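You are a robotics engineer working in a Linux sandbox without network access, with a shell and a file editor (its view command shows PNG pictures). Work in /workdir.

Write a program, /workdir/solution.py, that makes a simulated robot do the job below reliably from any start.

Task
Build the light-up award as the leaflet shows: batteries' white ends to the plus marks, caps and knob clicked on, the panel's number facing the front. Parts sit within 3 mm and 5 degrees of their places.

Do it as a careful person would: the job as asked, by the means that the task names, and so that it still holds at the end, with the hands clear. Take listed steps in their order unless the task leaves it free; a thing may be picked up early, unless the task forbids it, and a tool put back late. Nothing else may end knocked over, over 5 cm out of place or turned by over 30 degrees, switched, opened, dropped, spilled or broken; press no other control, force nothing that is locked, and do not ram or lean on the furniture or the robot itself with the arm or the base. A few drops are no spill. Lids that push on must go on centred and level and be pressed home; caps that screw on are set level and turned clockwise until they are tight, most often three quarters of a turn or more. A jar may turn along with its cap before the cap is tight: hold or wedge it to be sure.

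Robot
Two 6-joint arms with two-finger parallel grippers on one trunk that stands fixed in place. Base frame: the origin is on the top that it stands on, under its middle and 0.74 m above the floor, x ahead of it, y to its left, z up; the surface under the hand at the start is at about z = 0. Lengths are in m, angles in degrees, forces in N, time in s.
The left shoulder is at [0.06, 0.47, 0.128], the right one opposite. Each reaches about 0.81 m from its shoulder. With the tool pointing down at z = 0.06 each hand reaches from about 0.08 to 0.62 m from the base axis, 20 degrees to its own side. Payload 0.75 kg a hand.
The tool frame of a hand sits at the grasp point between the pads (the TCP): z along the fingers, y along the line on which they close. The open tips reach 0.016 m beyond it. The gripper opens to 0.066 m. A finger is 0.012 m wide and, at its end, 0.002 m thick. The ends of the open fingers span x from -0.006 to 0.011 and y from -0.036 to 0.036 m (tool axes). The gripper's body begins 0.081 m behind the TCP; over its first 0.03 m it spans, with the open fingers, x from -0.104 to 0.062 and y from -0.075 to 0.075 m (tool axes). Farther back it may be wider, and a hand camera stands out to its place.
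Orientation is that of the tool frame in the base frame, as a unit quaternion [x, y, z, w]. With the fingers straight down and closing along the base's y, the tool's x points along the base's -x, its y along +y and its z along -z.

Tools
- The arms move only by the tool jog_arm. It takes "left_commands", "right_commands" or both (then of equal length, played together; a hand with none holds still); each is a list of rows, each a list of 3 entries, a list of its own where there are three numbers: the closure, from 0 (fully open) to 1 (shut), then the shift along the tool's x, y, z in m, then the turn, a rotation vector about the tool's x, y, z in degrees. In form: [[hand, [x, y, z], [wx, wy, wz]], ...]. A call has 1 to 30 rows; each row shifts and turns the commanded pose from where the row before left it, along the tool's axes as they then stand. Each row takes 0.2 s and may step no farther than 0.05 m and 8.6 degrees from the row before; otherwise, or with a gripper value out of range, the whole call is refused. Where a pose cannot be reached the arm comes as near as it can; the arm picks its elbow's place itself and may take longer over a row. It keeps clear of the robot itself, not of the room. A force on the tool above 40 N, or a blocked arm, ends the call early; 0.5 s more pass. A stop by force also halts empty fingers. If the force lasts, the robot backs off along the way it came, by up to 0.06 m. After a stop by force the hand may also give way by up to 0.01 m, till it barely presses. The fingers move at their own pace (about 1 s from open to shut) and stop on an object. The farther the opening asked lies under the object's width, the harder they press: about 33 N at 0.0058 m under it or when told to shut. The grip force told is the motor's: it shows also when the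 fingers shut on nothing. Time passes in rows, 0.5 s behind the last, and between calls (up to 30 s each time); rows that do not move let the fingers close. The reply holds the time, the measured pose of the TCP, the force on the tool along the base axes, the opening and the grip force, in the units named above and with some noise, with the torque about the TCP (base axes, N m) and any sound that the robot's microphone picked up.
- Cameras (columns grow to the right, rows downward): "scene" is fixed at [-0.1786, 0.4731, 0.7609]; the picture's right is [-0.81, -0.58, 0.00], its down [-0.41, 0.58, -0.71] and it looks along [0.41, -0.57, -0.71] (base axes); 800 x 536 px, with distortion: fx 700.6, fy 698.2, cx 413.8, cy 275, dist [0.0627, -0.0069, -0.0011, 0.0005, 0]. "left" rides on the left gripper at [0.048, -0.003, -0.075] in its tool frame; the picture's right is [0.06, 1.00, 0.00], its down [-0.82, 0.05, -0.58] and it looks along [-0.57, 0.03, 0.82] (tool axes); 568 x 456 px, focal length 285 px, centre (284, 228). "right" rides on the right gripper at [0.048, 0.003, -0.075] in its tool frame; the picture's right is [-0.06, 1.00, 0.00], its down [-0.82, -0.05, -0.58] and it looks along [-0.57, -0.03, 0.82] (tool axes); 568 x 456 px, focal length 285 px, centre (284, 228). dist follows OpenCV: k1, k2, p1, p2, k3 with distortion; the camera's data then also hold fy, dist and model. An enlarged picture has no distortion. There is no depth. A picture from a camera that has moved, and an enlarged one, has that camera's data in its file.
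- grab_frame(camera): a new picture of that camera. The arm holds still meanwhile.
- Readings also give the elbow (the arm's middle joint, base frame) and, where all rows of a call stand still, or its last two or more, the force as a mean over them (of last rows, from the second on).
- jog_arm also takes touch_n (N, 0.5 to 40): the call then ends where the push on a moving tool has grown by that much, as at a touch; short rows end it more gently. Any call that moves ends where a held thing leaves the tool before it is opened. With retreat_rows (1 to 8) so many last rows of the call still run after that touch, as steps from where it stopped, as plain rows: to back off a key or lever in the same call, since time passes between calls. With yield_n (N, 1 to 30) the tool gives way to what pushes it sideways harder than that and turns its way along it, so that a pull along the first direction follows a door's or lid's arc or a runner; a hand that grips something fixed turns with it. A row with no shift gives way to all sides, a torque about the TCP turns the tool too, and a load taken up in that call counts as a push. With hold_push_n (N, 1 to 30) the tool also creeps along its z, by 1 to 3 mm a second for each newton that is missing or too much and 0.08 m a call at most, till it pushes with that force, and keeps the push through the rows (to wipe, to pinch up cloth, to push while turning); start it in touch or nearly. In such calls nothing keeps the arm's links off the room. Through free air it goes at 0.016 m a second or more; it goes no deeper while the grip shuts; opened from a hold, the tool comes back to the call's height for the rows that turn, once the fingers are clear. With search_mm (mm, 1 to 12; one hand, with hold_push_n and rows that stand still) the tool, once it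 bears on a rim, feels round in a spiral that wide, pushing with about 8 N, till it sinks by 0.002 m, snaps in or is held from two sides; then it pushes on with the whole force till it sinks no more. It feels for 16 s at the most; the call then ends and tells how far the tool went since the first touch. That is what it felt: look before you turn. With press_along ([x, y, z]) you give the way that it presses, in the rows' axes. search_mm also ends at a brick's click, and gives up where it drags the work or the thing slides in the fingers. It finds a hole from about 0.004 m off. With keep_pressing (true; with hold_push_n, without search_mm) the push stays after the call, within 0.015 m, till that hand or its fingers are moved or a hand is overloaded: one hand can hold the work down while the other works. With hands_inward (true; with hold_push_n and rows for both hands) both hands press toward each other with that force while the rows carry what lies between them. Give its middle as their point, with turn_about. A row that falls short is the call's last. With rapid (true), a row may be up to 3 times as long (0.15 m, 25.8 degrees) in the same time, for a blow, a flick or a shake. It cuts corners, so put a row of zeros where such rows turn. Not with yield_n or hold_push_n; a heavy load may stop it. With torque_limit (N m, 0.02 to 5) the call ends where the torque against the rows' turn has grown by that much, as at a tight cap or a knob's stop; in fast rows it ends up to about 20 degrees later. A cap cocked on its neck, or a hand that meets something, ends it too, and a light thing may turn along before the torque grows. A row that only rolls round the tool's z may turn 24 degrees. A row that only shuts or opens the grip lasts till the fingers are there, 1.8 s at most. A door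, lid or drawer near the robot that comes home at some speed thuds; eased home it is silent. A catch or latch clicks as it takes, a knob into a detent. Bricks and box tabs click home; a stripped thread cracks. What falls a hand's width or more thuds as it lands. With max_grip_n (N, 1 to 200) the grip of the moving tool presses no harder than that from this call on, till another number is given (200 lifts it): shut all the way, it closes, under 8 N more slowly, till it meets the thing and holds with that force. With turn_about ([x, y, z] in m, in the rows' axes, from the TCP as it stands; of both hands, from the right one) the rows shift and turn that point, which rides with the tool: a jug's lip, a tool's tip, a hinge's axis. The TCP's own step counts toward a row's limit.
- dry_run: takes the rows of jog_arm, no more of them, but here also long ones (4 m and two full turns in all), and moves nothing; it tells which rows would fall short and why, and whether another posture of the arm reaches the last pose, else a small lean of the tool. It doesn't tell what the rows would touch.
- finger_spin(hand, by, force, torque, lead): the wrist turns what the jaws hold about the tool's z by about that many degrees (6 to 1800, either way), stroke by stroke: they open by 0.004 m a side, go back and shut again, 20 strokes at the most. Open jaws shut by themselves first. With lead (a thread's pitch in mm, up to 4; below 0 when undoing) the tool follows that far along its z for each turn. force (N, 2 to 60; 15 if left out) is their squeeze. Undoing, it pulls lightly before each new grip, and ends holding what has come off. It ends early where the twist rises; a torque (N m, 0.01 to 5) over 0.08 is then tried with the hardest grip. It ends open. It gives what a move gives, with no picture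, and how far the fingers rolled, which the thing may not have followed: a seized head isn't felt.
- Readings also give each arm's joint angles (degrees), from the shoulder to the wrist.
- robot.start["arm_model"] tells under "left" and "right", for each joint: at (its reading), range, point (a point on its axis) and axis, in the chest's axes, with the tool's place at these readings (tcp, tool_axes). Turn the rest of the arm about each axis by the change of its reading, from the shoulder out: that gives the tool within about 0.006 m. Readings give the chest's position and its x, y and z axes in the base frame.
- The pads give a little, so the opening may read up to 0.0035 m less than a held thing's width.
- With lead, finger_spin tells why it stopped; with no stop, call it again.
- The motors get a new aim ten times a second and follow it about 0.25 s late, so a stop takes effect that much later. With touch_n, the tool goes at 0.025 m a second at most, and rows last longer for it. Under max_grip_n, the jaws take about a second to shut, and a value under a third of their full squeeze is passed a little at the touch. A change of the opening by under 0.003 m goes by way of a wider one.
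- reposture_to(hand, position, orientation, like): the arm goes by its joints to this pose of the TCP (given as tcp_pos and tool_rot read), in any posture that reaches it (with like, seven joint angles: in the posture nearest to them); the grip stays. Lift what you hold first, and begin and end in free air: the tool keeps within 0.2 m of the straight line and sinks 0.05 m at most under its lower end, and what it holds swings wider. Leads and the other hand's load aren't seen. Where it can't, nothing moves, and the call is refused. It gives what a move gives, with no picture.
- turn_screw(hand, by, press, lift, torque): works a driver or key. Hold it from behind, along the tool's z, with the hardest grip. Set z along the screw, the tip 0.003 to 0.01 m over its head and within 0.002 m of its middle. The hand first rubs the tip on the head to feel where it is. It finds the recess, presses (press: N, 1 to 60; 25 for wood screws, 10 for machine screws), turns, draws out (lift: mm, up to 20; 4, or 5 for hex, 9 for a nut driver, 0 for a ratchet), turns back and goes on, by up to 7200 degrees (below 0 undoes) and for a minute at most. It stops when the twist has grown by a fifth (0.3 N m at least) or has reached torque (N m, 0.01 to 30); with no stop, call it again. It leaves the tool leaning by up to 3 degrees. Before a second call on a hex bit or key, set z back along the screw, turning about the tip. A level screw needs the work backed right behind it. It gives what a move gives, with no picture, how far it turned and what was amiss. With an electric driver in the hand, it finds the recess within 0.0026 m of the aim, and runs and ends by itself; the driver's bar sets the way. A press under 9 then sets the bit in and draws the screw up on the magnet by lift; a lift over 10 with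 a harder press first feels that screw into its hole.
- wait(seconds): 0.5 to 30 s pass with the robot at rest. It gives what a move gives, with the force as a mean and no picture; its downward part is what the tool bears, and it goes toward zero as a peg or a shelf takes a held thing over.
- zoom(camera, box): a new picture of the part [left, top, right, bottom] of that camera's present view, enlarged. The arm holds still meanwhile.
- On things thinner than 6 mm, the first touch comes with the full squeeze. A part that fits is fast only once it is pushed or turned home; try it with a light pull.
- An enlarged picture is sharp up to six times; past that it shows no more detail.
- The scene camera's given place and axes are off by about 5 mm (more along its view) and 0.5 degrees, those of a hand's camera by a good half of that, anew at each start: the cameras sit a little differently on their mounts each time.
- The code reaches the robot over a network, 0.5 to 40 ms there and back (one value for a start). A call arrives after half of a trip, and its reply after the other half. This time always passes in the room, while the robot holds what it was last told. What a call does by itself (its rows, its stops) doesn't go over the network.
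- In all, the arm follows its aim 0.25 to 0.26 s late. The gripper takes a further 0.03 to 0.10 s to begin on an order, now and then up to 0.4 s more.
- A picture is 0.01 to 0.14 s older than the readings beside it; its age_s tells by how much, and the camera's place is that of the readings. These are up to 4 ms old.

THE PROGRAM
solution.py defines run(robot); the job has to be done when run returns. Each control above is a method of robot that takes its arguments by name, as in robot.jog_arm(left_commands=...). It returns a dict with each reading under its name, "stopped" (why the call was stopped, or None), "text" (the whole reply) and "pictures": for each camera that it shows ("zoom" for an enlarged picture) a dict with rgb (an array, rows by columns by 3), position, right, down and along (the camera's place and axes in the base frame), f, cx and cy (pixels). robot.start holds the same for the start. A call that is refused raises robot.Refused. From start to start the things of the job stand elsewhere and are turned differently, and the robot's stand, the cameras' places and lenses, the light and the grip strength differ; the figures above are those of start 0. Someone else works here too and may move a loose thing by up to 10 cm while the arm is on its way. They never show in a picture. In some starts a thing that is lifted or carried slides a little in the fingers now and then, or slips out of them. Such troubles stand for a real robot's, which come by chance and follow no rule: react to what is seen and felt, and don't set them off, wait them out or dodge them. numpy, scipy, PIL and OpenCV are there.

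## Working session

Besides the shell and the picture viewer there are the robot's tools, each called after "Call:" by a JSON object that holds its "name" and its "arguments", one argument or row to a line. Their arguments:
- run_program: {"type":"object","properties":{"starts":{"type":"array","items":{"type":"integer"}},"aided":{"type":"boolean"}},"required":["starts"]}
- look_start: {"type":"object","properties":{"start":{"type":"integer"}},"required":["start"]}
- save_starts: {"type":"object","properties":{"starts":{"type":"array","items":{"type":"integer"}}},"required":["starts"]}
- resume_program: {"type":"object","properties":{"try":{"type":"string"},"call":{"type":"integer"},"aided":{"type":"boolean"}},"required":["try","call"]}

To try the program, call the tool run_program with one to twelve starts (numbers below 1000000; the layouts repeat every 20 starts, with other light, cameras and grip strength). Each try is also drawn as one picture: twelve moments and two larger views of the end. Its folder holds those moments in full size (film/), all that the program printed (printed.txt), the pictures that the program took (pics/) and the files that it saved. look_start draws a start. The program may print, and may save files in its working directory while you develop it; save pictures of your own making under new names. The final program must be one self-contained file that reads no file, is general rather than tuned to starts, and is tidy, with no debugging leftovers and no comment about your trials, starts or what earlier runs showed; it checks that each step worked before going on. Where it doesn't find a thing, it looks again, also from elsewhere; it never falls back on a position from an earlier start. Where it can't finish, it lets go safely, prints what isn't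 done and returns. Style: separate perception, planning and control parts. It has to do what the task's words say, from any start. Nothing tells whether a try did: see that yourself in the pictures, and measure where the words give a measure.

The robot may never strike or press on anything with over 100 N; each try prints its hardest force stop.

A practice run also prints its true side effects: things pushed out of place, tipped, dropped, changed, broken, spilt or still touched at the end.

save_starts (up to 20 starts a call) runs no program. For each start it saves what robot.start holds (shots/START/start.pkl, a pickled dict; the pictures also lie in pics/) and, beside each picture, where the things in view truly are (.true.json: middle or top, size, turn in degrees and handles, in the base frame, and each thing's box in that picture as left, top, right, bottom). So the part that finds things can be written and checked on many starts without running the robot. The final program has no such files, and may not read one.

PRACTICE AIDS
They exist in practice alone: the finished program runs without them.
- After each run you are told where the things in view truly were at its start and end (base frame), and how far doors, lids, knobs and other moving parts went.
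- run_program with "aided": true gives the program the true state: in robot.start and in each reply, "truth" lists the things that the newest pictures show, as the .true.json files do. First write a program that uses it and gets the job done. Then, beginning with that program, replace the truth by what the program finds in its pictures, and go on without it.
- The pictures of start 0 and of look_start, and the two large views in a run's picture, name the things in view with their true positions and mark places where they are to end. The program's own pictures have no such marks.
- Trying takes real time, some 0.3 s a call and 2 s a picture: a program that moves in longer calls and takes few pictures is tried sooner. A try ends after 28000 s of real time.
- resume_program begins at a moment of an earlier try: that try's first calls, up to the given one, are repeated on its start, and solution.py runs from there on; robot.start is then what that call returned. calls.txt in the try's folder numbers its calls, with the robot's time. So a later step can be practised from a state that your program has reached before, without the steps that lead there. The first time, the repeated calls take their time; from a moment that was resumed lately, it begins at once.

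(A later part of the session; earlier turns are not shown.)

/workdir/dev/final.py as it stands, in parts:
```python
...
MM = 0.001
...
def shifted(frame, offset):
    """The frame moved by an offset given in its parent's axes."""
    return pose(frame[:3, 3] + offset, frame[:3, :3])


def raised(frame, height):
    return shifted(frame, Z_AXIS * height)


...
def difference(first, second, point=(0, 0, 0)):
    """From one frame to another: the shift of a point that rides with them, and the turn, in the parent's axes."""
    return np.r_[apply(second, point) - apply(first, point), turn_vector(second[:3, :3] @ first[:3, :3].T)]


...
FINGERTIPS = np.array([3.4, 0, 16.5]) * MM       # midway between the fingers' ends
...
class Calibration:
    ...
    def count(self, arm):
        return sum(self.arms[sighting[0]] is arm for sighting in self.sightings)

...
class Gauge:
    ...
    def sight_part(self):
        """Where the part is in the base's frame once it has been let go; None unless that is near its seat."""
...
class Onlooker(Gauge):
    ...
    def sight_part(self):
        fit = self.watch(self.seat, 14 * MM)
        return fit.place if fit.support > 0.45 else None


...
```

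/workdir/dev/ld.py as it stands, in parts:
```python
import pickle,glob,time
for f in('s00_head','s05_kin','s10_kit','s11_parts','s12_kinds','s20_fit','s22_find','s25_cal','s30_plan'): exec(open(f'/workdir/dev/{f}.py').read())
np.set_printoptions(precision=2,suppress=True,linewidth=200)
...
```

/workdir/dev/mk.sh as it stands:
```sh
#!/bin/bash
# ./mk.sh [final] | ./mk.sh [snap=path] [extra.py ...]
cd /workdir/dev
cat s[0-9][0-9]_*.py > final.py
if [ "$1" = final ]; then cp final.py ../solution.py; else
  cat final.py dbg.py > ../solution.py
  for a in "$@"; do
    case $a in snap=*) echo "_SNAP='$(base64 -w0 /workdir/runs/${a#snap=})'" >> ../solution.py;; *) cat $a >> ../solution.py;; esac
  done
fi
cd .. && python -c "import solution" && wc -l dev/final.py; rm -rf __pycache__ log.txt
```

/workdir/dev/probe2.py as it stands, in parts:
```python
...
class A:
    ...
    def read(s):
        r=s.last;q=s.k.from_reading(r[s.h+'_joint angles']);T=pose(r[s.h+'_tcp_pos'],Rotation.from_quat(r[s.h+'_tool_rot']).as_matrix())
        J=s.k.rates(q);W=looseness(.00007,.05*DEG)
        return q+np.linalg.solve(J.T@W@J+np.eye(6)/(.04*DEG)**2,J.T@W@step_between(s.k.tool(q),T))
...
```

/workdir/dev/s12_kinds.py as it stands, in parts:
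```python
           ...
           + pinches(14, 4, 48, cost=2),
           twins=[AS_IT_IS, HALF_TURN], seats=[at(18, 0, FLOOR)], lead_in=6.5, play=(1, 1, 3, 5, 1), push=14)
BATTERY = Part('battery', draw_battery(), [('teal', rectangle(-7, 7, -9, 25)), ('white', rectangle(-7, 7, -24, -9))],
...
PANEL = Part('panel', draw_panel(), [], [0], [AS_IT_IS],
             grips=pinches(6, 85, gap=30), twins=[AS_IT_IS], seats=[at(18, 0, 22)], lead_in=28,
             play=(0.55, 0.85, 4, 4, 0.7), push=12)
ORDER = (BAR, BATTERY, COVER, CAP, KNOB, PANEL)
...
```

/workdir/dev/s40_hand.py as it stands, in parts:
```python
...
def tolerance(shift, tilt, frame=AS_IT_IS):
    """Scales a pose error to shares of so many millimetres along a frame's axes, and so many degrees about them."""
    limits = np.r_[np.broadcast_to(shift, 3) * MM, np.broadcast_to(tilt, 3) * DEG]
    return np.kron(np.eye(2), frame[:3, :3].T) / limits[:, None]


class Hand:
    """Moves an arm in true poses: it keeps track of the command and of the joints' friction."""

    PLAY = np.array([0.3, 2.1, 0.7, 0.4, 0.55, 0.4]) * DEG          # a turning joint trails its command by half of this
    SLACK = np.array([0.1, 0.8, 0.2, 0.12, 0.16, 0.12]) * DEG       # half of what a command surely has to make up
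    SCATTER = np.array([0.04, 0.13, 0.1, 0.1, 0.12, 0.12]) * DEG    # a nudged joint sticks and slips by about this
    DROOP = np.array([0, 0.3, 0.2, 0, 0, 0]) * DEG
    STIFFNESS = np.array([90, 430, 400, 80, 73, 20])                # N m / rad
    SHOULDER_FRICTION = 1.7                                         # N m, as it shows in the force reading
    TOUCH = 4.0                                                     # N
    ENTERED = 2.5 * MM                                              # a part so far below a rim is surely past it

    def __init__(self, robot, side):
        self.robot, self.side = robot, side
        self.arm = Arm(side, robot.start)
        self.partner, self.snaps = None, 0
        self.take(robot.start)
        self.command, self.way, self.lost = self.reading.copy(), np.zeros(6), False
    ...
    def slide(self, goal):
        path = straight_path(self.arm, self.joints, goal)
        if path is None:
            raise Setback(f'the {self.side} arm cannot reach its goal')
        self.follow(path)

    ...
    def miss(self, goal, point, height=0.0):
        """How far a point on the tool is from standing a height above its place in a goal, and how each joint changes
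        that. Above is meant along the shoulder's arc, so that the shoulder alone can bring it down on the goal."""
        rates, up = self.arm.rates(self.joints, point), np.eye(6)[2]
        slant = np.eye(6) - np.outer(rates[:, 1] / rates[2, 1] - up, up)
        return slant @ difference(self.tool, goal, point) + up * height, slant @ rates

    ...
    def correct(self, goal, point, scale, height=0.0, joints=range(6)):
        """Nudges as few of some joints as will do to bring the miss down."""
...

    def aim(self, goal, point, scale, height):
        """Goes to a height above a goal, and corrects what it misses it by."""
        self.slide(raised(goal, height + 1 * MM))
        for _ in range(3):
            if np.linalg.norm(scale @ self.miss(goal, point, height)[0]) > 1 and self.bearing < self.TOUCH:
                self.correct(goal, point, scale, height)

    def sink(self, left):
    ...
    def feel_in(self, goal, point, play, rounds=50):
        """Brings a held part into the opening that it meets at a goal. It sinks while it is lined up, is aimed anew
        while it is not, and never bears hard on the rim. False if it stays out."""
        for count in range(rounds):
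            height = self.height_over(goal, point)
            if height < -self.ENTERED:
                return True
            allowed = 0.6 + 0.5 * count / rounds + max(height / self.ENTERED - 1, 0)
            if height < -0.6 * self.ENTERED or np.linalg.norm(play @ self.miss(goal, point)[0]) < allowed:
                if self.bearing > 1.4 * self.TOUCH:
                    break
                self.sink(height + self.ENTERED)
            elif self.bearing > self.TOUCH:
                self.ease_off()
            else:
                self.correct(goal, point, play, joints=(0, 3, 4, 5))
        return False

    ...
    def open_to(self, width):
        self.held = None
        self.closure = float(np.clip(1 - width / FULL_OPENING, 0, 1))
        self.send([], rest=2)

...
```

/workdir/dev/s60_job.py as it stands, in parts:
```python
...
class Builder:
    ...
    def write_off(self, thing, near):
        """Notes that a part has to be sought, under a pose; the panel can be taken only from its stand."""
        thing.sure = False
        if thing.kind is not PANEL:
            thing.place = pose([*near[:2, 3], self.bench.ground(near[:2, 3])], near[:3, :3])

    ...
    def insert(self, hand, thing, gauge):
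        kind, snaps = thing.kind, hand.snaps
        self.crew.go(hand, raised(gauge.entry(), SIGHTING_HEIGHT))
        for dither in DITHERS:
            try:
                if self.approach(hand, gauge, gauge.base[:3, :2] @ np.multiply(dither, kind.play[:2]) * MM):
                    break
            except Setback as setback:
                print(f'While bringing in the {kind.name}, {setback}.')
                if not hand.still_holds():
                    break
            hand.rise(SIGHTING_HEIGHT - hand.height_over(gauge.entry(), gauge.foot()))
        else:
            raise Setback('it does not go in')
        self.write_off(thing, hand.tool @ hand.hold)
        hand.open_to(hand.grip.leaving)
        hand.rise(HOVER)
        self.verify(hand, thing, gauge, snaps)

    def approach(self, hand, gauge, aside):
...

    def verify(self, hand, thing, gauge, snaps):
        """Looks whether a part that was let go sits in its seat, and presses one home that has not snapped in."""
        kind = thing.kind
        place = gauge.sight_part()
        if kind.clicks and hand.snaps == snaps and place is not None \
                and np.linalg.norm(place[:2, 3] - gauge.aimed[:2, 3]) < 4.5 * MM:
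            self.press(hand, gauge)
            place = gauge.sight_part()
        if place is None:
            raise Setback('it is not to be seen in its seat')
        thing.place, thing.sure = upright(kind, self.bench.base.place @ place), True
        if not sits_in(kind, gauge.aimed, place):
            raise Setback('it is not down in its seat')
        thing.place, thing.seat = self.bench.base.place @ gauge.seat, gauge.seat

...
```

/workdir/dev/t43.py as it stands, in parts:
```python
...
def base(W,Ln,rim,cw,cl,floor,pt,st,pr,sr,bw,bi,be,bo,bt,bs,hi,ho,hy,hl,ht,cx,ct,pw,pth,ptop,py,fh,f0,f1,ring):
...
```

View /workdir/runs/022_start103/film.png

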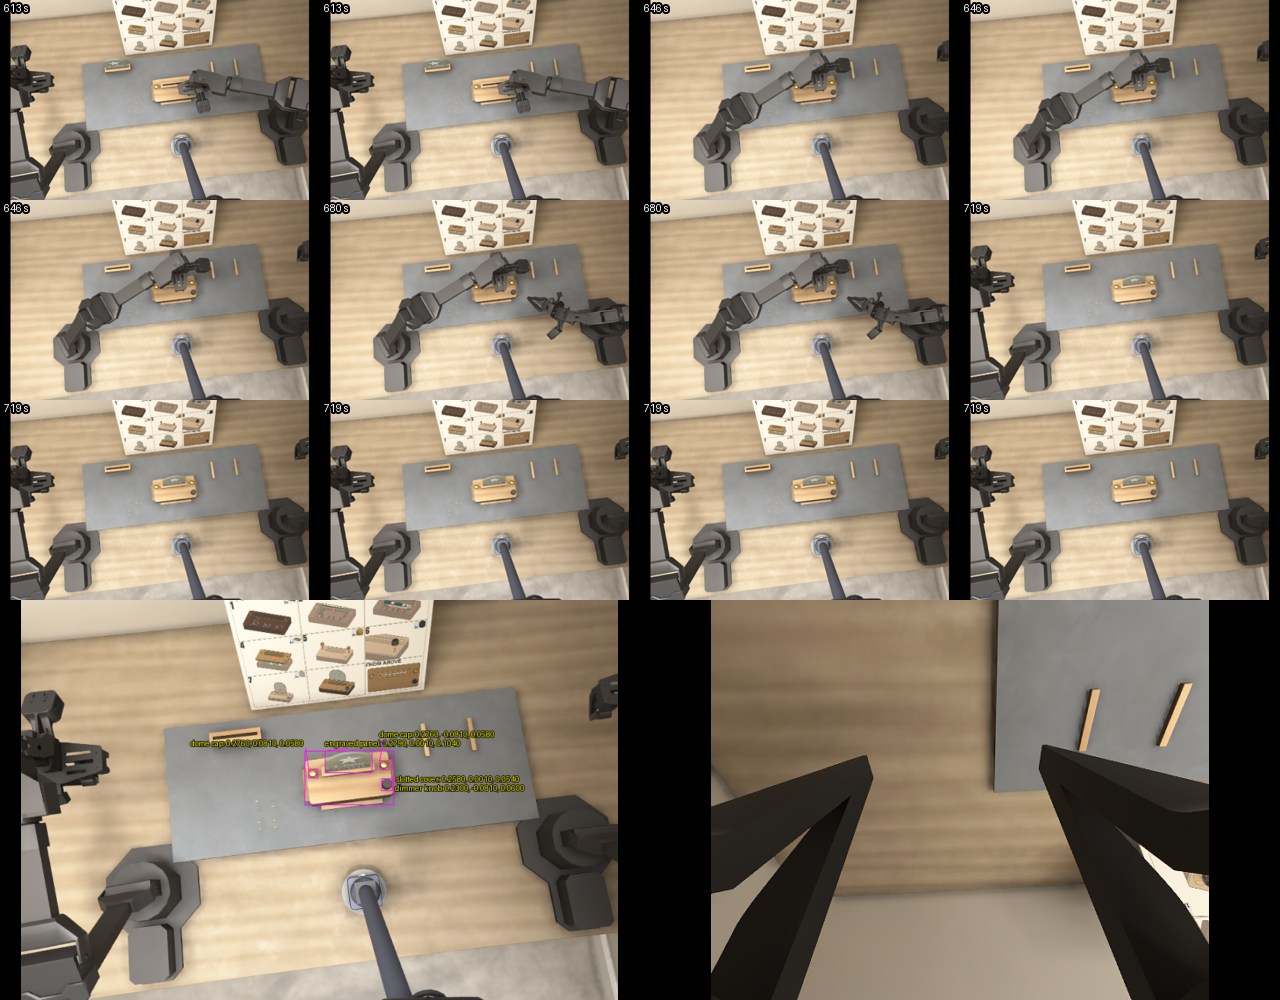

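```bash
cd /workdir/dev; python - <<'E'
def sub(f,a,b):
    f='/workdir/dev/'+f;s=open(f).read();assert s.count(a)==1,(f,a,s.count(a));open(f,'w').write(s.replace(a,b))
sub('s60_job.py','''        self.write_off(thing, hand.tool @ hand.hold)
        hand.open_to(hand.grip.leaving)
''','''        self.write_off(thing, hand.tool @ hand.hold)
        if kind is PANEL:
            self.leave_upright(hand, gauge)
        hand.open_to(hand.grip.leaving)
''')
sub('s60_job.py','''    def verify(self''','''    def leave_upright(self, hand, gauge):
        """The slot has play enough for the panel to stay leaning; between barely open fingers it rights itself."""
        for _ in range(5):
            hand.open_to(hand.grip.width + 2.5 * MM)
            hand.open_to(hand.grip.leaving)
            place = gauge.sight_part()
            lean = 0.0 if place is None else difference(gauge.seat, place, PANEL.middle)[0]
            if abs(lean) < 1.5 * MM:
                break
            goal = shifted(hand.tool, -0.6 * lean * gauge.base[:3, 0])
            hand.home_in(goal, FINGERTIPS, tolerance((0.6, 3, 10), 5, gauge.base), joints=hand.FINE_JOINTS)

    def verify(self''')
sub('s40_hand.py','''    def aim(self, goal, point, scale, height):
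        """Goes to a height above a goal, and corrects what it misses it by."""
        self.slide(raised(goal, height + 1 * MM))
        for _ in range(3):
            if np.linalg.norm(scale @ self.miss(goal, point, height)[0]) > 1 and self.bearing < self.TOUCH:
                self.correct(goal, point, scale, height)
''','''    def home_in(self, goal, point, scale, height=0.0, joints=range(6)):
        for _ in range(3):
            if np.linalg.norm(scale @ self.miss(goal, point, height)[0]) > 1 and self.bearing < self.TOUCH:
                self.correct(goal, point, scale, height, joints)

    def aim(self, goal, point, scale, height):
        """Goes to a height above a goal, and corrects what it misses it by."""
        self.slide(raised(goal, height + 1 * MM))
        self.home_in(goal, point, scale, height)
''')
sub('s40_hand.py',"joints=(0, 3, 4, 5))","joints=self.FINE_JOINTS)")
sub('s40_hand.py',"    TOUCH = 4.0 ","    FINE_JOINTS = (0, 3, 4, 5)                                      # shoulder and elbow move in larger jerks\n    TOUCH = 4.0 ")
sub('s12_kinds.py',"play=(0.55, 0.85, 4, 4, 0.7), push=12)","play=(0.55, 0.85, 4, 4, 0.7), push=7)")
sub('s12_kinds.py',"play=(1, 1, 3, 5, 1), push=14)","play=(1, 1, 3, 5, 1), push=10)")
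E
./mk.sh
```

```text
2252 dev/final.py
```

Call:
{"name": "run_program", "arguments": {
  "starts": [126,128,121,120]
}}

```text
start 126: the program ran to its end; ended at 330 s after 168 calls; force stops 0; side effects: none; picture: runs/023_start126/film.png
truly, at the start (base frame, m): led bar middle [0.574, 0.209, 0.007], turned 77.0 degrees; slotted cover middle [0.432, -0.386, 0.034], turned 139.0 degrees; engraved panel middle [0.492, 0.15, 0.082], turned -90.0 degrees; teal battery middle [0.263, -0.087, 0.022], turned 162.0 degrees; teal battery middle [0.397, 0.174, 0.022], turned -139.0 degrees; dome cap middle [0.277, -0.164, 0.022], turned 89.0 degrees; dome cap middle [0.292, -0.34, 0.022], turned -90.0 degrees; dimmer knob middle [0.292, -0.41, 0.023], turned -90.0 degrees; light base middle [0.357, -0.1, 0.038], turned -90.0 degrees; light kit board middle [0.377, -0.1, 0.019], turned -90.0 degrees; light-up award leaflet middle [0.661, -0.088, 0.133], turned -92.0 degrees
truly, at the end (base frame, m): led bar middle [0.375, -0.102, 0.029], turned 90.0 degrees; slotted cover middle [0.432, -0.386, 0.034], turned 139.0 degrees; engraved panel middle [0.492, 0.15, 0.082], turned -90.0 degrees; teal battery middle [0.263, -0.087, 0.022], turned 162.0 degrees; teal battery middle [0.397, 0.174, 0.022], turned -139.0 degrees; dome cap middle [0.277, -0.164, 0.022], turned 89.0 degrees; dome cap middle [0.292, -0.34, 0.022], turned -90.0 degrees; dimmer knob middle [0.292, -0.41, 0.023], turned -90.0 degrees; light base middle [0.356, -0.101, 0.038], turned -90.0 degrees; light kit board middle [0.377, -0.1, 0.019], turned -90.0 degrees; light-up award leaflet middle [0.661, -0.088, 0.133], turned -92.0 degrees

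    ~~~~~~~~~~~^^^^^^^^^^^^^^^^^^^^^^^^^^^
  File "solution.py", line 2207, in verify
    place = gauge.sight_part()
  File "solution.py", line 2278, in w
    r=f(*a,**k)
  File "solution.py", line 1944, in sight_part
    fit = fits[fits[1].support > fits[0].support + 0.05]
          ~~~~^^^^^^^^^^^^^^^^^^^^^^^^^^^^^^^^^^^^^^^^^^
TypeError: list indices must be integers or slices, not numpy.bool

start 128: the program ran to its end; ended at 293 s after 155 calls; force stops 0; side effects: none; picture: runs/023_start128/film.png
truly, at the start (base frame, m): led bar middle [0.184, 0.238, 0.007], turned 67.0 degrees; slotted cover middle [0.428, -0.315, 0.033], turned -127.0 degrees; engraved panel middle [0.492, 0.25, 0.082], turned -90.0 degrees; teal battery middle [0.535, 0.143, 0.022], turned 11.0 degrees; teal battery middle [0.231, 0.136, 0.022], turned -164.0 degrees; dome cap middle [0.279, -0.098, 0.022], turned -100.0 degrees; dome cap middle [0.292, -0.24, 0.022], turned -90.0 degrees; dimmer knob middle [0.292, -0.31, 0.023], turned -90.0 degrees; light base middle [0.357, 0.0, 0.038], turned -90.0 degrees; light kit board middle [0.377, 0.0, 0.019], turned -90.0 degrees; light-up award leaflet middle [0.675, 0.038, 0.133], turned -91.0 degrees
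truly, at the end (base frame, m): led bar middle [0.376, -0.001, 0.029], turned -90.0 degrees; slotted cover middle [0.428, -0.315, 0.033], turned -127.0 degrees; engraved panel middle [0.492, 0.25, 0.082], turned -90.0 degrees; teal battery middle [0.535, 0.143, 0.022], turned 11.0 degrees; teal battery middle [0.231, 0.136, 0.022], turned -164.0 degrees; dome cap middle [0.279, -0.098, 0.022], turned -100.0 degrees; dome cap middle [0.292, -0.24, 0.022], turned -90.0 degrees; dimmer knob middle [0.292, -0.31, 0.023], turned -90.0 degrees; light base middle [0.357, 0.0, 0.038], turned -90.0 degrees; light kit board middle [0.377, 0.0, 0.019], turned -90.0 degrees; light-up award leaflet middle [0.675, 0.038, 0.133], turned -91.0 degrees

    ~~~~~~~~~~~^^^^^^^^^^^^^^^^^^^^^^^^^^^
  File "solution.py", line 2207, in verify
    place = gauge.sight_part()
  File "solution.py", line 2278, in w
    r=f(*a,**k)
  File "solution.py", line 1944, in sight_part
    fit = fits[fits[1].support > fits[0].support + 0.05]
          ~~~~^^^^^^^^^^^^^^^^^^^^^^^^^^^^^^^^^^^^^^^^^^
TypeError: list indices must be integers or slices, not numpy.bool

start 121: the program ran to its end; ended at 234 s after 127 calls; force stops 0; side effects: none; picture: runs/023_start121/film.png
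truly, at the start (base frame, m): led bar middle [0.284, 0.208, 0.023], turned -129.0 degrees; slotted cover middle [0.433, -0.433, 0.032], turned -142.0 degrees; engraved panel middle [0.492, 0.15, 0.082], turned -90.0 degrees; teal battery middle [0.185, 0.113, 0.007], turned -52.0 degrees; teal battery middle [0.18, -0.191, 0.007], turned 64.0 degrees; dome cap middle [0.278, -0.276, 0.022], turned 111.0 degrees; dome cap middle [0.292, -0.34, 0.022], turned -90.0 degrees; dimmer knob middle [0.292, -0.41, 0.023], turned -90.0 degrees; light base middle [0.357, -0.1, 0.038], turned -90.0 degrees; light kit board middle [0.377, -0.1, 0.019], turned -90.0 degrees; light-up award leaflet middle [0.664, -0.113, 0.133], turned -90.0 degrees
truly, at the end (base frame, m): led bar middle [0.374, -0.1, 0.029], turned 90.0 degrees; slotted cover middle [0.433, -0.433, 0.032], turned -142.0 degrees; engraved panel middle [0.492, 0.15, 0.082], turned -90.0 degrees; teal battery middle [0.185, 0.113, 0.007], turned -52.0 degrees; teal battery middle [0.18, -0.191, 0.007], turned 64.0 degrees; dome cap middle [0.278, -0.276, 0.022], turned 111.0 degrees; dome cap middle [0.292, -0.34, 0.022], turned -90.0 degrees; dimmer knob middle [0.292, -0.41, 0.023], turned -90.0 degrees; light base middle [0.357, -0.1, 0.038], turned -90.0 degrees; light kit board middle [0.377, -0.1, 0.019], turned -90.0 degrees; light-up award leaflet middle [0.664, -0.113, 0.133], turned -90.0 degrees

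    ~~~~~~~~~~~^^^^^^^^^^^^^^^^^^^^^^^^^^^
  File "solution.py", line 2207, in verify
    place = gauge.sight_part()
  File "solution.py", line 2278, in w
    r=f(*a,**k)
  File "solution.py", line 1944, in sight_part
    fit = fits[fits[1].support > fits[0].support + 0.05]
          ~~~~^^^^^^^^^^^^^^^^^^^^^^^^^^^^^^^^^^^^^^^^^^
TypeError: list indices must be integers or slices, not numpy.bool

start 120: the program ran to its end; ended at 251 s after 118 calls; force stops 0; side effects: none; picture: runs/023_start120/film.png
truly, at the start (base frame, m): led bar middle [0.349, -0.019, 0.023], turned -111.0 degrees; slotted cover middle [0.308, -0.314, 0.033], turned 93.0 degrees; engraved panel middle [0.392, 0.25, 0.082], turned -90.0 degrees; teal battery middle [0.351, 0.218, 0.022], turned -109.0 degrees; teal battery middle [0.253, 0.266, 0.022], turned 111.0 degrees; dome cap middle [0.199, -0.165, 0.022], turned 152.0 degrees; dome cap middle [0.192, -0.24, 0.022], turned -90.0 degrees; dimmer knob middle [0.206, -0.292, 0.023], turned -56.0 degrees; light base middle [0.257, 0.0, 0.038], turned -90.0 degrees; light kit board middle [0.277, 0.0, 0.019], turned -90.0 degrees; light-up award leaflet middle [0.569, -0.022, 0.133], turned -92.0 degrees
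truly, at the end (base frame, m): led bar middle [0.276, 0.001, 0.029], turned -90.0 degrees; slotted cover middle [0.308, -0.314, 0.033], turned 93.0 degrees; engraved panel middle [0.392, 0.25, 0.082], turned -90.0 degrees; teal battery middle [0.351, 0.218, 0.022], turned -109.0 degrees; teal battery middle [0.253, 0.266, 0.022], turned 111.0 degrees; dome cap middle [0.199, -0.165, 0.022], turned 152.0 degrees; dome cap middle [0.192, -0.24, 0.022], turned -90.0 degrees; dimmer knob middle [0.206, -0.292, 0.023], turned -56.0 degrees; light base middle [0.257, 0.0, 0.038], turned -90.0 degrees; light kit board middle [0.277, 0.0, 0.019], turned -90.0 degrees; light-up award leaflet middle [0.569, -0.022, 0.133], turned -92.0 degrees

    ~~~~~~~~~~~^^^^^^^^^^^^^^^^^^^^^^^^^^^
  File "solution.py", line 2207, in verify
    place = gauge.sight_part()
  File "solution.py", line 2278, in w
    r=f(*a,**k)
  File "solution.py", line 1944, in sight_part
    fit = fits[fits[1].support > fits[0].support + 0.05]
          ~~~~^^^^^^^^^^^^^^^^^^^^^^^^^^^^^^^^^^^^^^^^^^
TypeError: list indices must be integers or slices, not numpy.bool
```

```bash
cd /workdir/dev; ls; cat s55_gauge.py
```

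```text
P.pkl
ba.py
bm.py
bm2.py
dbg.py
e1.py
e2.py
e3.py
e4.py
final.py
fits.pkl
fits2.pkl
kin0.py
ld.py
lg.sh
mk.sh
old1
p1.py
p2.py
p3.py
p4.py
p5.py
plot.py
probe2.py
probe3.py
probe_lib.py
rect.py
s00_head.py
s05_kin.py
s10_kit.py
s11_parts.py
s12_kinds.py
s20_fit.py
s22_find.py
s25_cal.py
s30_plan.py
s32_grasp.py
s40_hand.py
s50_crew.py
s55_gauge.py
s60_job.py
t1.py
t10.py
t11.py
t12.py
t13.py
t14.py
t15.py
t16.py
t17.py
t18.py
t19.py
t2.py
t20.py
t21.py
t22.py
t3.py
t30.py
t31.py
t32.py
t4.py
t40.py
t41.py
t42.py
t43.py
t44.py
t45.py
t5.py
t50.py
t51.py
t52.py
t6.py
t60.py
t61.py
t62.py
t7.py
tb.py


# ======================================================================================================================
# Perception at work: measuring a part in the fingers, and its seat
# ======================================================================================================================

def weigh_up(hand):
    """Measures how the held part sits between the fingers, where it may have slid or turned."""
    shape, place = hand.load()[0]
    axes = np.kron(np.eye(2), hand.hold[:3, :3])
    best = None
    for reach, swings in ((4, (0,)), (12, (0, -6, 6, -14, 14, -24, 24))):
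        view = hand.look_at(apply(place, shape.corners()), (reach + 2) * MM)
        trust = axes.T @ looseness(np.array([reach / 2, 1, reach / 2]) * MM, np.array([1, reach, 1]) * DEG) @ axes
        fit = measure(view, shape, view.tool @ hand.hold, reach * MM, trust, turns=np.outer(swings, view.tool[:3, 1]))
        if best is None or fit.support > best[0] + 0.05:
            best = fit.support, inverse(view.tool) @ fit.place
        if best[0] > 0.78:
            break
    if best[0] < 0.5:
        raise Setback(f'the {hand.held.kind.name} does not sit in the fingers as it should')
    hand.hold = best[1]


class Gauge:
    """Measures a held part and its seat with the holding hand's own camera, so that the arm's errors drop out."""

    def __init__(self, crew, hand, kind, seat):
        self.crew, self.bench, self.hand, self.kind = crew, crew.bench, hand, kind
        self.base = self.bench.base.place       # as this hand's readings have it
        self.seat = self.aimed = seat           # in the base's frame: as drawn, and as seen

    def entry(self):
        """The tool's pose when the part first meets its seat."""
        return self.base @ raised(self.aimed, self.kind.lead_in) @ inverse(self.hand.hold)

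    def foot(self):
        return apply(self.hand.hold, self.kind.foot)

    def built_in(self, *kinds):
        return [(thing.kind.shape, self.base @ thing.seat) for thing in self.bench.parts
                if thing.seat is not None and thing.kind in kinds]

    def sight_from_above(self):
        weigh_up(self.hand)
        if self.kind is not COVER:      # it hides the base, which was therefore sighted with the empty hand
            self.sight_base()
        if self.kind in (CAP, KNOB):
            self.sight_pin()

    def sight_from_near(self):
        weigh_up(self.hand)
        if self.kind in (BAR, BATTERY):
            self.sight_base()

    def find_base(self, view, guess, reach, trust, blockers):
        """The base's pose by its own edges or, once that is on, by those of the cover."""
        if self.bench.covered:
            shape, offset = COVER.shape, COVER.seats[0]
            screens = self.built_in(CAP, KNOB) + [(pin, self.base) for pin in PIN_SHAPES]
        else:
            shape, offset, screens = BASE, AS_IT_IS, self.built_in(BAR, BATTERY)
        screens = [(other, guess @ inverse(self.base) @ place) for other, place in screens]
        for scale in (1, 2.5):
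            fit = measure(view, shape, guess @ offset, scale * reach, trust / scale ** 2, screens + blockers)
            if fit.support > 0.6:
                break
        if fit.support < 0.45 or fit.count < 30:
            raise Setback('the base is not where it should be')
        return fit.place @ inverse(offset)

    def sight_base(self):
        view = self.hand.look()
        self.base = self.find_base(view, self.base, 6 * MM, looseness(2 * MM, 0.7 * DEG), self.hand.load())
        return view

    def sight_pin(self):
        """Aims at the pin itself: the cover, by which the base was found, has some play around the pins."""
        pin = min(PIN_SHAPES, key=lambda pin: np.linalg.norm(pin.corners().mean(axis=0) - self.seat[:3, 3]))
        view = self.hand.look_at(apply(self.base, pin.corners()), 8 * MM)
        fit = measure(view, pin, self.base, 2.5 * MM, looseness(np.array([1, 1, 0.15]) * MM, 0.01 * DEG),
                      self.hand.load())
        if fit.support > 0.5 and fit.count > 10:
            self.aimed = inverse(self.base) @ fit.place @ self.seat

    def sight_part(self):
        """Where the part is in the base's frame once it has been let go; None unless that is near its seat."""
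        view = self.hand.look() if self.kind is COVER else self.sight_base()
        screens = [(BASE, self.base)] if self.kind in (BAR, BATTERY) else []
        fits = [measure(view, self.kind.shape, self.base @ raised(self.aimed, height), 6 * MM,
                        looseness(3 * MM, 3 * DEG), screens) for height in (0, self.kind.lead_in)]
        fit = fits[fits[1].support > fits[0].support + 0.05]
        return inverse(self.base) @ fit.place if fit.support > 0.55 else None


class Onlooker(Gauge):
    """The hand that holds the panel sees it only edge-on, so the other hand's camera measures it against the cover."""

    AZIMUTHS = np.array([67, 59, 74, 52, 110]) * DEG        # from the front: each shows both the face and the edge
    DIPS = np.array([28, 21, 36, 45]) * DEG
    DISTANCES = (0.22, 0.26, 0.19, 0.31)

    def __init__(self, *job):
        super().__init__(*job)
        self.watcher, self.seen_base, self.watching = self.hand.partner, self.base, False

    def outline(self, height):
        """Points on the cover, and on the panel at a height above its seat."""
        return np.vstack([apply(self.seen_base @ COVER.seats[0], COVER.shape.corners()),
                          apply(self.seen_base @ raised(self.seat, height), PANEL.shape.corners())])

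    def take_vantage(self):
        lowered = [(shape, raised(place, -self.kind.lead_in - SIGHTING_HEIGHT)) for shape, place in self.hand.body()]
        azimuths = heading(self.base[:3, 0]) - np.sign(self.watcher.arm.shoulder[1]) * self.AZIMUTHS
        self.watcher.open_to(FULL_OPENING)
        self.watching = self.crew.view_from(self.watcher, self.outline(self.kind.lead_in), self.bench.screens(),
                                            azimuths, self.DIPS, self.DISTANCES, shunned=lowered)
        if not self.watching:
            raise Setback('the other hand finds no place from which to watch the panel')

    def watch(self, guess, reach):
        """The panel's fit near a guessed pose, both in the base's frame."""
        if not self.watching:
            self.take_vantage()
        view = self.watcher.look_at(self.outline(guess[2, 3] - self.seat[2, 3]), 0.02)
        self.seen_base = self.find_base(view, self.seen_base, 0.012, looseness(8 * MM, 1.5 * DEG), self.hand.body())
        screens = [(shape, self.seen_base @ inverse(self.base) @ place) for shape, place in self.hand.body()]
        screens.append((COVER.shape, self.seen_base @ COVER.seats[0]))
        swings = np.outer((0, -3, 3, -7, 7, -12, 12), self.seen_base[:3, 0])
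        fit = measure(view, PANEL.shape, self.seen_base @ guess, reach, looseness(reach / 2, 2 * DEG), screens, swings)
        fit.place = inverse(self.seen_base) @ fit.place
        return fit

    def sight_held(self, reach):
        fit = self.watch(inverse(self.base) @ self.hand.tool @ self.hand.hold, reach)
        if fit.support < 0.45:
            raise Setback('the panel does not sit in the fingers as it should')
        self.hand.hold = inverse(self.hand.tool) @ self.base @ fit.place

    def sight_from_above(self):
        self.sight_held(14 * MM)

    def sight_from_near(self):
        self.sight_held(4 * MM)

    def sight_part(self):
        fit = self.watch(self.seat, 14 * MM)
        return fit.place if fit.support > 0.45 else None
```

```bash
cd /workdir/dev; cat s60_job.py
```

```text
# ======================================================================================================================
# The job
# ======================================================================================================================

TRIES = 8       # handlings and setbacks for one part
DITHERS = ((0, 0), (0, 0), (0.8, 0), (-0.8, 0), (0, 0.8), (0, -0.8))        # shares of the play, one for each approach


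def squared_up(hold, grip):
    """A part's pose in the tool's frame once the jaws have centred it and turned it flat against them."""
    across = grip.tool[:3, 1]
    rotation = turn_onto(hold[:3, :3] @ across, Y_AXIS) @ hold[:3, :3]
    pinched = apply(grip.tool, FINGERTIPS)
    return pose(apply(hold, pinched) * [1, 0, 1] - rotation @ pinched, rotation)


def sits_in(kind, seat, place):
    """Whether a part at a place is down in a seat, within what the seat's play and the camera's error explain."""
    heights = apply(place, kind.skin)[:, 2] - apply(seat, kind.skin)[:, 2]
    return np.linalg.norm(difference(seat, place, kind.middle)[:2]) < 4.5 * MM and heights.max() < 4 * MM


class Builder:
    """Takes the leaflet's steps in their order, and repeats one that did not work."""

    def __init__(self, robot):
        self.bench = Bench()
        self.crew = Crew(robot, self.bench)
        self.scout = Scout(self.crew)

    def build(self):
        self.persist('finding the kit', self.find_kit)
        for kind in ORDER:
            for seat in kind.seats:
                self.persist(f'fitting the {kind.name}', self.advance, kind, seat)

    def persist(self, title, step, *arguments):
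        for _ in range(TRIES):
            try:
                self.free_hands()
                if step(*arguments):
                    return
            except Setback as setback:
                print(f'While {title}, {setback}.')
        raise Setback(f'{title} did not work')

    def find_kit(self):
        self.scout.survey()
        return True

    def advance(self, kind, seat):
        """Brings a loose part one handling nearer to a seat; True once it is built in."""
        loose = [thing for thing in self.bench.of_kind(kind) if thing.seat is None]
        for thing in loose:
            if not thing.sure:
                self.scout.search(thing)
        ways = [(plan_way(self.crew.arms, self.bench, thing, self.bench.base.place @ seat), thing) for thing in loose]
        handling, thing = min(ways, key=lambda way: way[0].cost if way[0] else math.inf)
        if handling is None:
            thing.sure = False
            raise Setback('no hand can get at it')
        hand = self.crew.hands[self.crew.arms.index(handling.arm)]
        self.crew.park(hand.partner)
        gauge = (Onlooker if kind is PANEL else Gauge)(self.crew, hand, kind,
                                                       inverse(self.bench.base.place) @ handling.goal)
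        if kind is COVER and handling.final:
            self.crew.go(hand, raised(handling.goal @ handling.grip.tool, kind.lead_in + SIGHTING_HEIGHT))
            hand.open_to(FULL_OPENING)
            gauge.sight_base()
        self.pick(hand, thing, handling)
        if handling.final:
            self.insert(hand, thing, gauge)
        else:
            self.set_down(hand, handling.goal @ inverse(hand.hold))
        return handling.final

    # ---- taking a part, and putting it down

    def sight_loose(self, hand, thing, grip):
        """Hovers over a loose part until it is seen to lie right under the fingers."""
        kind = thing.kind
        shape = STAND.shape if kind is PANEL else kind.shape
        yaws = np.outer((0,) if kind in (CAP, KNOB) else (0, -5, 5), Z_AXIS)
        for _ in range(3):
            self.crew.go(hand, raised(thing.place @ grip.tool, HOVER))
            view = hand.look_at(apply(thing.place, shape.corners()), 16 * MM)
            trust = upright_trust(thing.place, [0.01, 0.01, 0.003], np.array([1.5, 1.5, 6]) * DEG)
            fit = measure(view, shape, thing.place, 13 * MM, trust, self.bench.placed([thing, self.bench.stand]), yaws)
            if fit.support < 0.55:
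                thing.sure = False
                raise Setback('it is no longer where it was seen')
            shift, thing.place = difference(thing.place, fit.place, kind.middle), upright(kind, fit.place)
            if kind is BATTERY and wrong_way_round(view, thing.place):
                thing.place = thing.place @ HALF_TURN
                raise Setback('it lies the other way round')
            if np.linalg.norm(shift[:3]) < 6 * MM and np.linalg.norm(shift[3:]) < 6 * DEG:
                break

    def pick(self, hand, thing, handling):
        grip, thing.place = handling.grip, handling.start
        hand.open_to(grip.taking)
        self.sight_loose(hand, thing, grip)
        goal = thing.place @ grip.tool
        hand.slide(raised(goal, 0.02))
        hand.aim(goal, FINGERTIPS, tolerance((1.8, 1.8, 4), 2.5), 3 * MM)
        if hand.sink_to(goal, FINGERTIPS, 1 * MM) < 4 * MM:
            hand.shut()
        if abs(hand.width + 1.5 * MM - grip.width) > 3.5 * MM:
            hand.open_to(grip.taking)
            hand.rise(HOVER)
            thing.sure = False
            raise Setback('the fingers did not get it')
        hand.held, hand.grip, hand.taken_at = thing, grip, hand.tool
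        hand.hold = squared_up(inverse(hand.tool) @ thing.place, grip)
        if thing.kind is PANEL:
            hand.rise(HOVER)
        else:
            hand.rise(SIGHTING_HEIGHT)
            weigh_up(hand)

    def set_down(self, hand, goal):
        """Lowers the held part, with the tool at a goal, until it touches; the fingers leave it lengthwise."""
        thing = hand.held
        rim = raised(goal, STAND_DEPTH * MM * (thing.kind is PANEL))
        self.crew.go(hand, raised(rim, SIGHTING_HEIGHT))
        hand.aim(rim, FINGERTIPS, tolerance(4, 1.5), 6 * MM)
        if thing.kind is PANEL:
            hand.feel_in(rim, apply(hand.hold, PANEL.foot), tolerance((1, 2, 50), 4, thing.place))
        hand.push_down(hand.TOUCH, goal[2, 3] - 15 * MM)
        if thing.kind is not PANEL:
            thing.place, thing.sure = upright(thing.kind, hand.tool @ hand.hold), thing.kind is not BAR
        hand.open_to(hand.grip.leaving)
        hand.slide(hand.tool @ pose([0, 0, -HOVER]))

    def free_hands(self):
        """Puts back what a hand still holds after a setback, and notes where anything fell that it lost."""
        for hand in self.crew.hands:
            if hand.held and hand.still_holds():
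                self.set_down(hand, hand.taken_at)
            elif hand.held:
                self.write_off(hand.held, hand.tool @ hand.hold)
                hand.open_to(hand.grip.taking)

    def write_off(self, thing, near):
        """Notes that a part has to be sought, under a pose; the panel can be taken only from its stand."""
        thing.sure = False
        if thing.kind is not PANEL:
            thing.place = pose([*near[:2, 3], self.bench.ground(near[:2, 3])], near[:3, :3])

    # ---- building a part in

    def insert(self, hand, thing, gauge):
        kind, snaps = thing.kind, hand.snaps
        self.crew.go(hand, raised(gauge.entry(), SIGHTING_HEIGHT))
        for dither in DITHERS:
            try:
                if self.approach(hand, gauge, gauge.base[:3, :2] @ np.multiply(dither, kind.play[:2]) * MM):
                    break
            except Setback as setback:
                print(f'While bringing in the {kind.name}, {setback}.')
                if not hand.still_holds():
                    break
            hand.rise(SIGHTING_HEIGHT - hand.height_over(gauge.entry(), gauge.foot()))
        else:
            raise Setback('it does not go in')
        self.write_off(thing, hand.tool @ hand.hold)
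        if kind is PANEL:
            self.leave_upright(hand, gauge)
        hand.open_to(hand.grip.leaving)
        hand.rise(HOVER)
        self.verify(hand, thing, gauge, snaps)

    def approach(self, hand, gauge, aside):
        """One try at bringing the held part down into its seat and pushing it home."""
        kind = gauge.kind
        for _ in range(3):
            gauge.sight_from_above()
            if np.linalg.norm(tolerance(8, 4) @ difference(hand.tool, raised(gauge.entry(), SIGHTING_HEIGHT))) < 1:
                break
            hand.slide(raised(gauge.entry(), SIGHTING_HEIGHT))
        hand.aim(gauge.entry(), gauge.foot(), tolerance((1.5, 1.5, 4), (1, 1, min(kind.play[4], 20) + 0.3)), 10 * MM)
        hand.sink_to(gauge.entry(), gauge.foot(), 7 * MM)
        gauge.sight_from_near()
        entry, foot = shifted(gauge.entry(), aside), gauge.foot()
        if not hand.feel_in(entry, foot, tolerance((*kind.play[:2], 100), kind.play[2:], gauge.base)):
            return False
        hand.push_down(kind.push, entry[2, 3] - kind.lead_in - 8 * MM)
        return hand.height_over(entry, foot) < 4 * MM - kind.lead_in

    def leave_upright(self, hand, gauge):
        """The slot has play enough for the panel to stay leaning; between barely open fingers it rights itself."""
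        for _ in range(5):
            hand.open_to(hand.grip.width + 2.5 * MM)
            hand.open_to(hand.grip.leaving)
            place = gauge.sight_part()
            lean = 0.0 if place is None else difference(gauge.seat, place, PANEL.middle)[0]
            if abs(lean) < 1.5 * MM:
                break
            goal = shifted(hand.tool, -0.6 * lean * gauge.base[:3, 0])
            hand.home_in(goal, FINGERTIPS, tolerance((0.6, 3, 10), 5, gauge.base), joints=hand.FINE_JOINTS)

    def verify(self, hand, thing, gauge, snaps):
        """Looks whether a part that was let go sits in its seat, and presses one home that has not snapped in."""
        kind = thing.kind
        place = gauge.sight_part()
        if kind.clicks and hand.snaps == snaps and place is not None \
                and np.linalg.norm(place[:2, 3] - gauge.aimed[:2, 3]) < 4.5 * MM:
            self.press(hand, gauge)
            place = gauge.sight_part()
        if place is None:
            raise Setback('it is not to be seen in its seat')
        thing.place, thing.sure = upright(kind, self.bench.base.place @ place), True
        if not sits_in(kind, gauge.aimed, place):
            raise Setback('it is not down in its seat')
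        thing.place, thing.seat = self.bench.base.place @ gauge.seat, gauge.seat

    def press(self, hand, gauge):
        """Presses on the top of a part with the shut fingers."""
        goal = pose(apply(gauge.base @ gauge.aimed, gauge.kind.top), hand.tool[:3, :3]) @ pose(-FINGERTIPS)
        hand.shut()
        hand.aim(goal, FINGERTIPS, tolerance((1.5, 1.5, 4), 10), 12 * MM)
        hand.push_down(gauge.kind.push + 10, goal[2, 3] - 6 * MM)
        hand.rise(HOVER)
        hand.open_to(hand.grip.taking)

    # ---- the end

    def stand_clear(self):
        """Lets go of anything still held, at worst on what lies under it, and takes both hands out of the way."""
        with contextlib.suppress(Setback):
            self.free_hands()
        for hand in sorted(self.crew.hands, key=lambda hand: hand.tool[2, 3]):
            with contextlib.suppress(Setback):
                if hand.held:
                    hand.push_down(hand.TOUCH, 0.0)
                    hand.open_to(hand.grip.taking)
                self.crew.park(hand)

    def undone(self):
        return [thing.kind.name for thing in self.bench.parts if thing.seat is None]


def run(robot):
    builder = Builder(robot)
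    try:
        builder.build()
    except (Setback, robot.Refused) as trouble:
        print(f'Giving up: {trouble}.')
    builder.stand_clear()
    print(f"Not built in: {', '.join(builder.undone())}." if builder.undone() else 'The award is built.')
```

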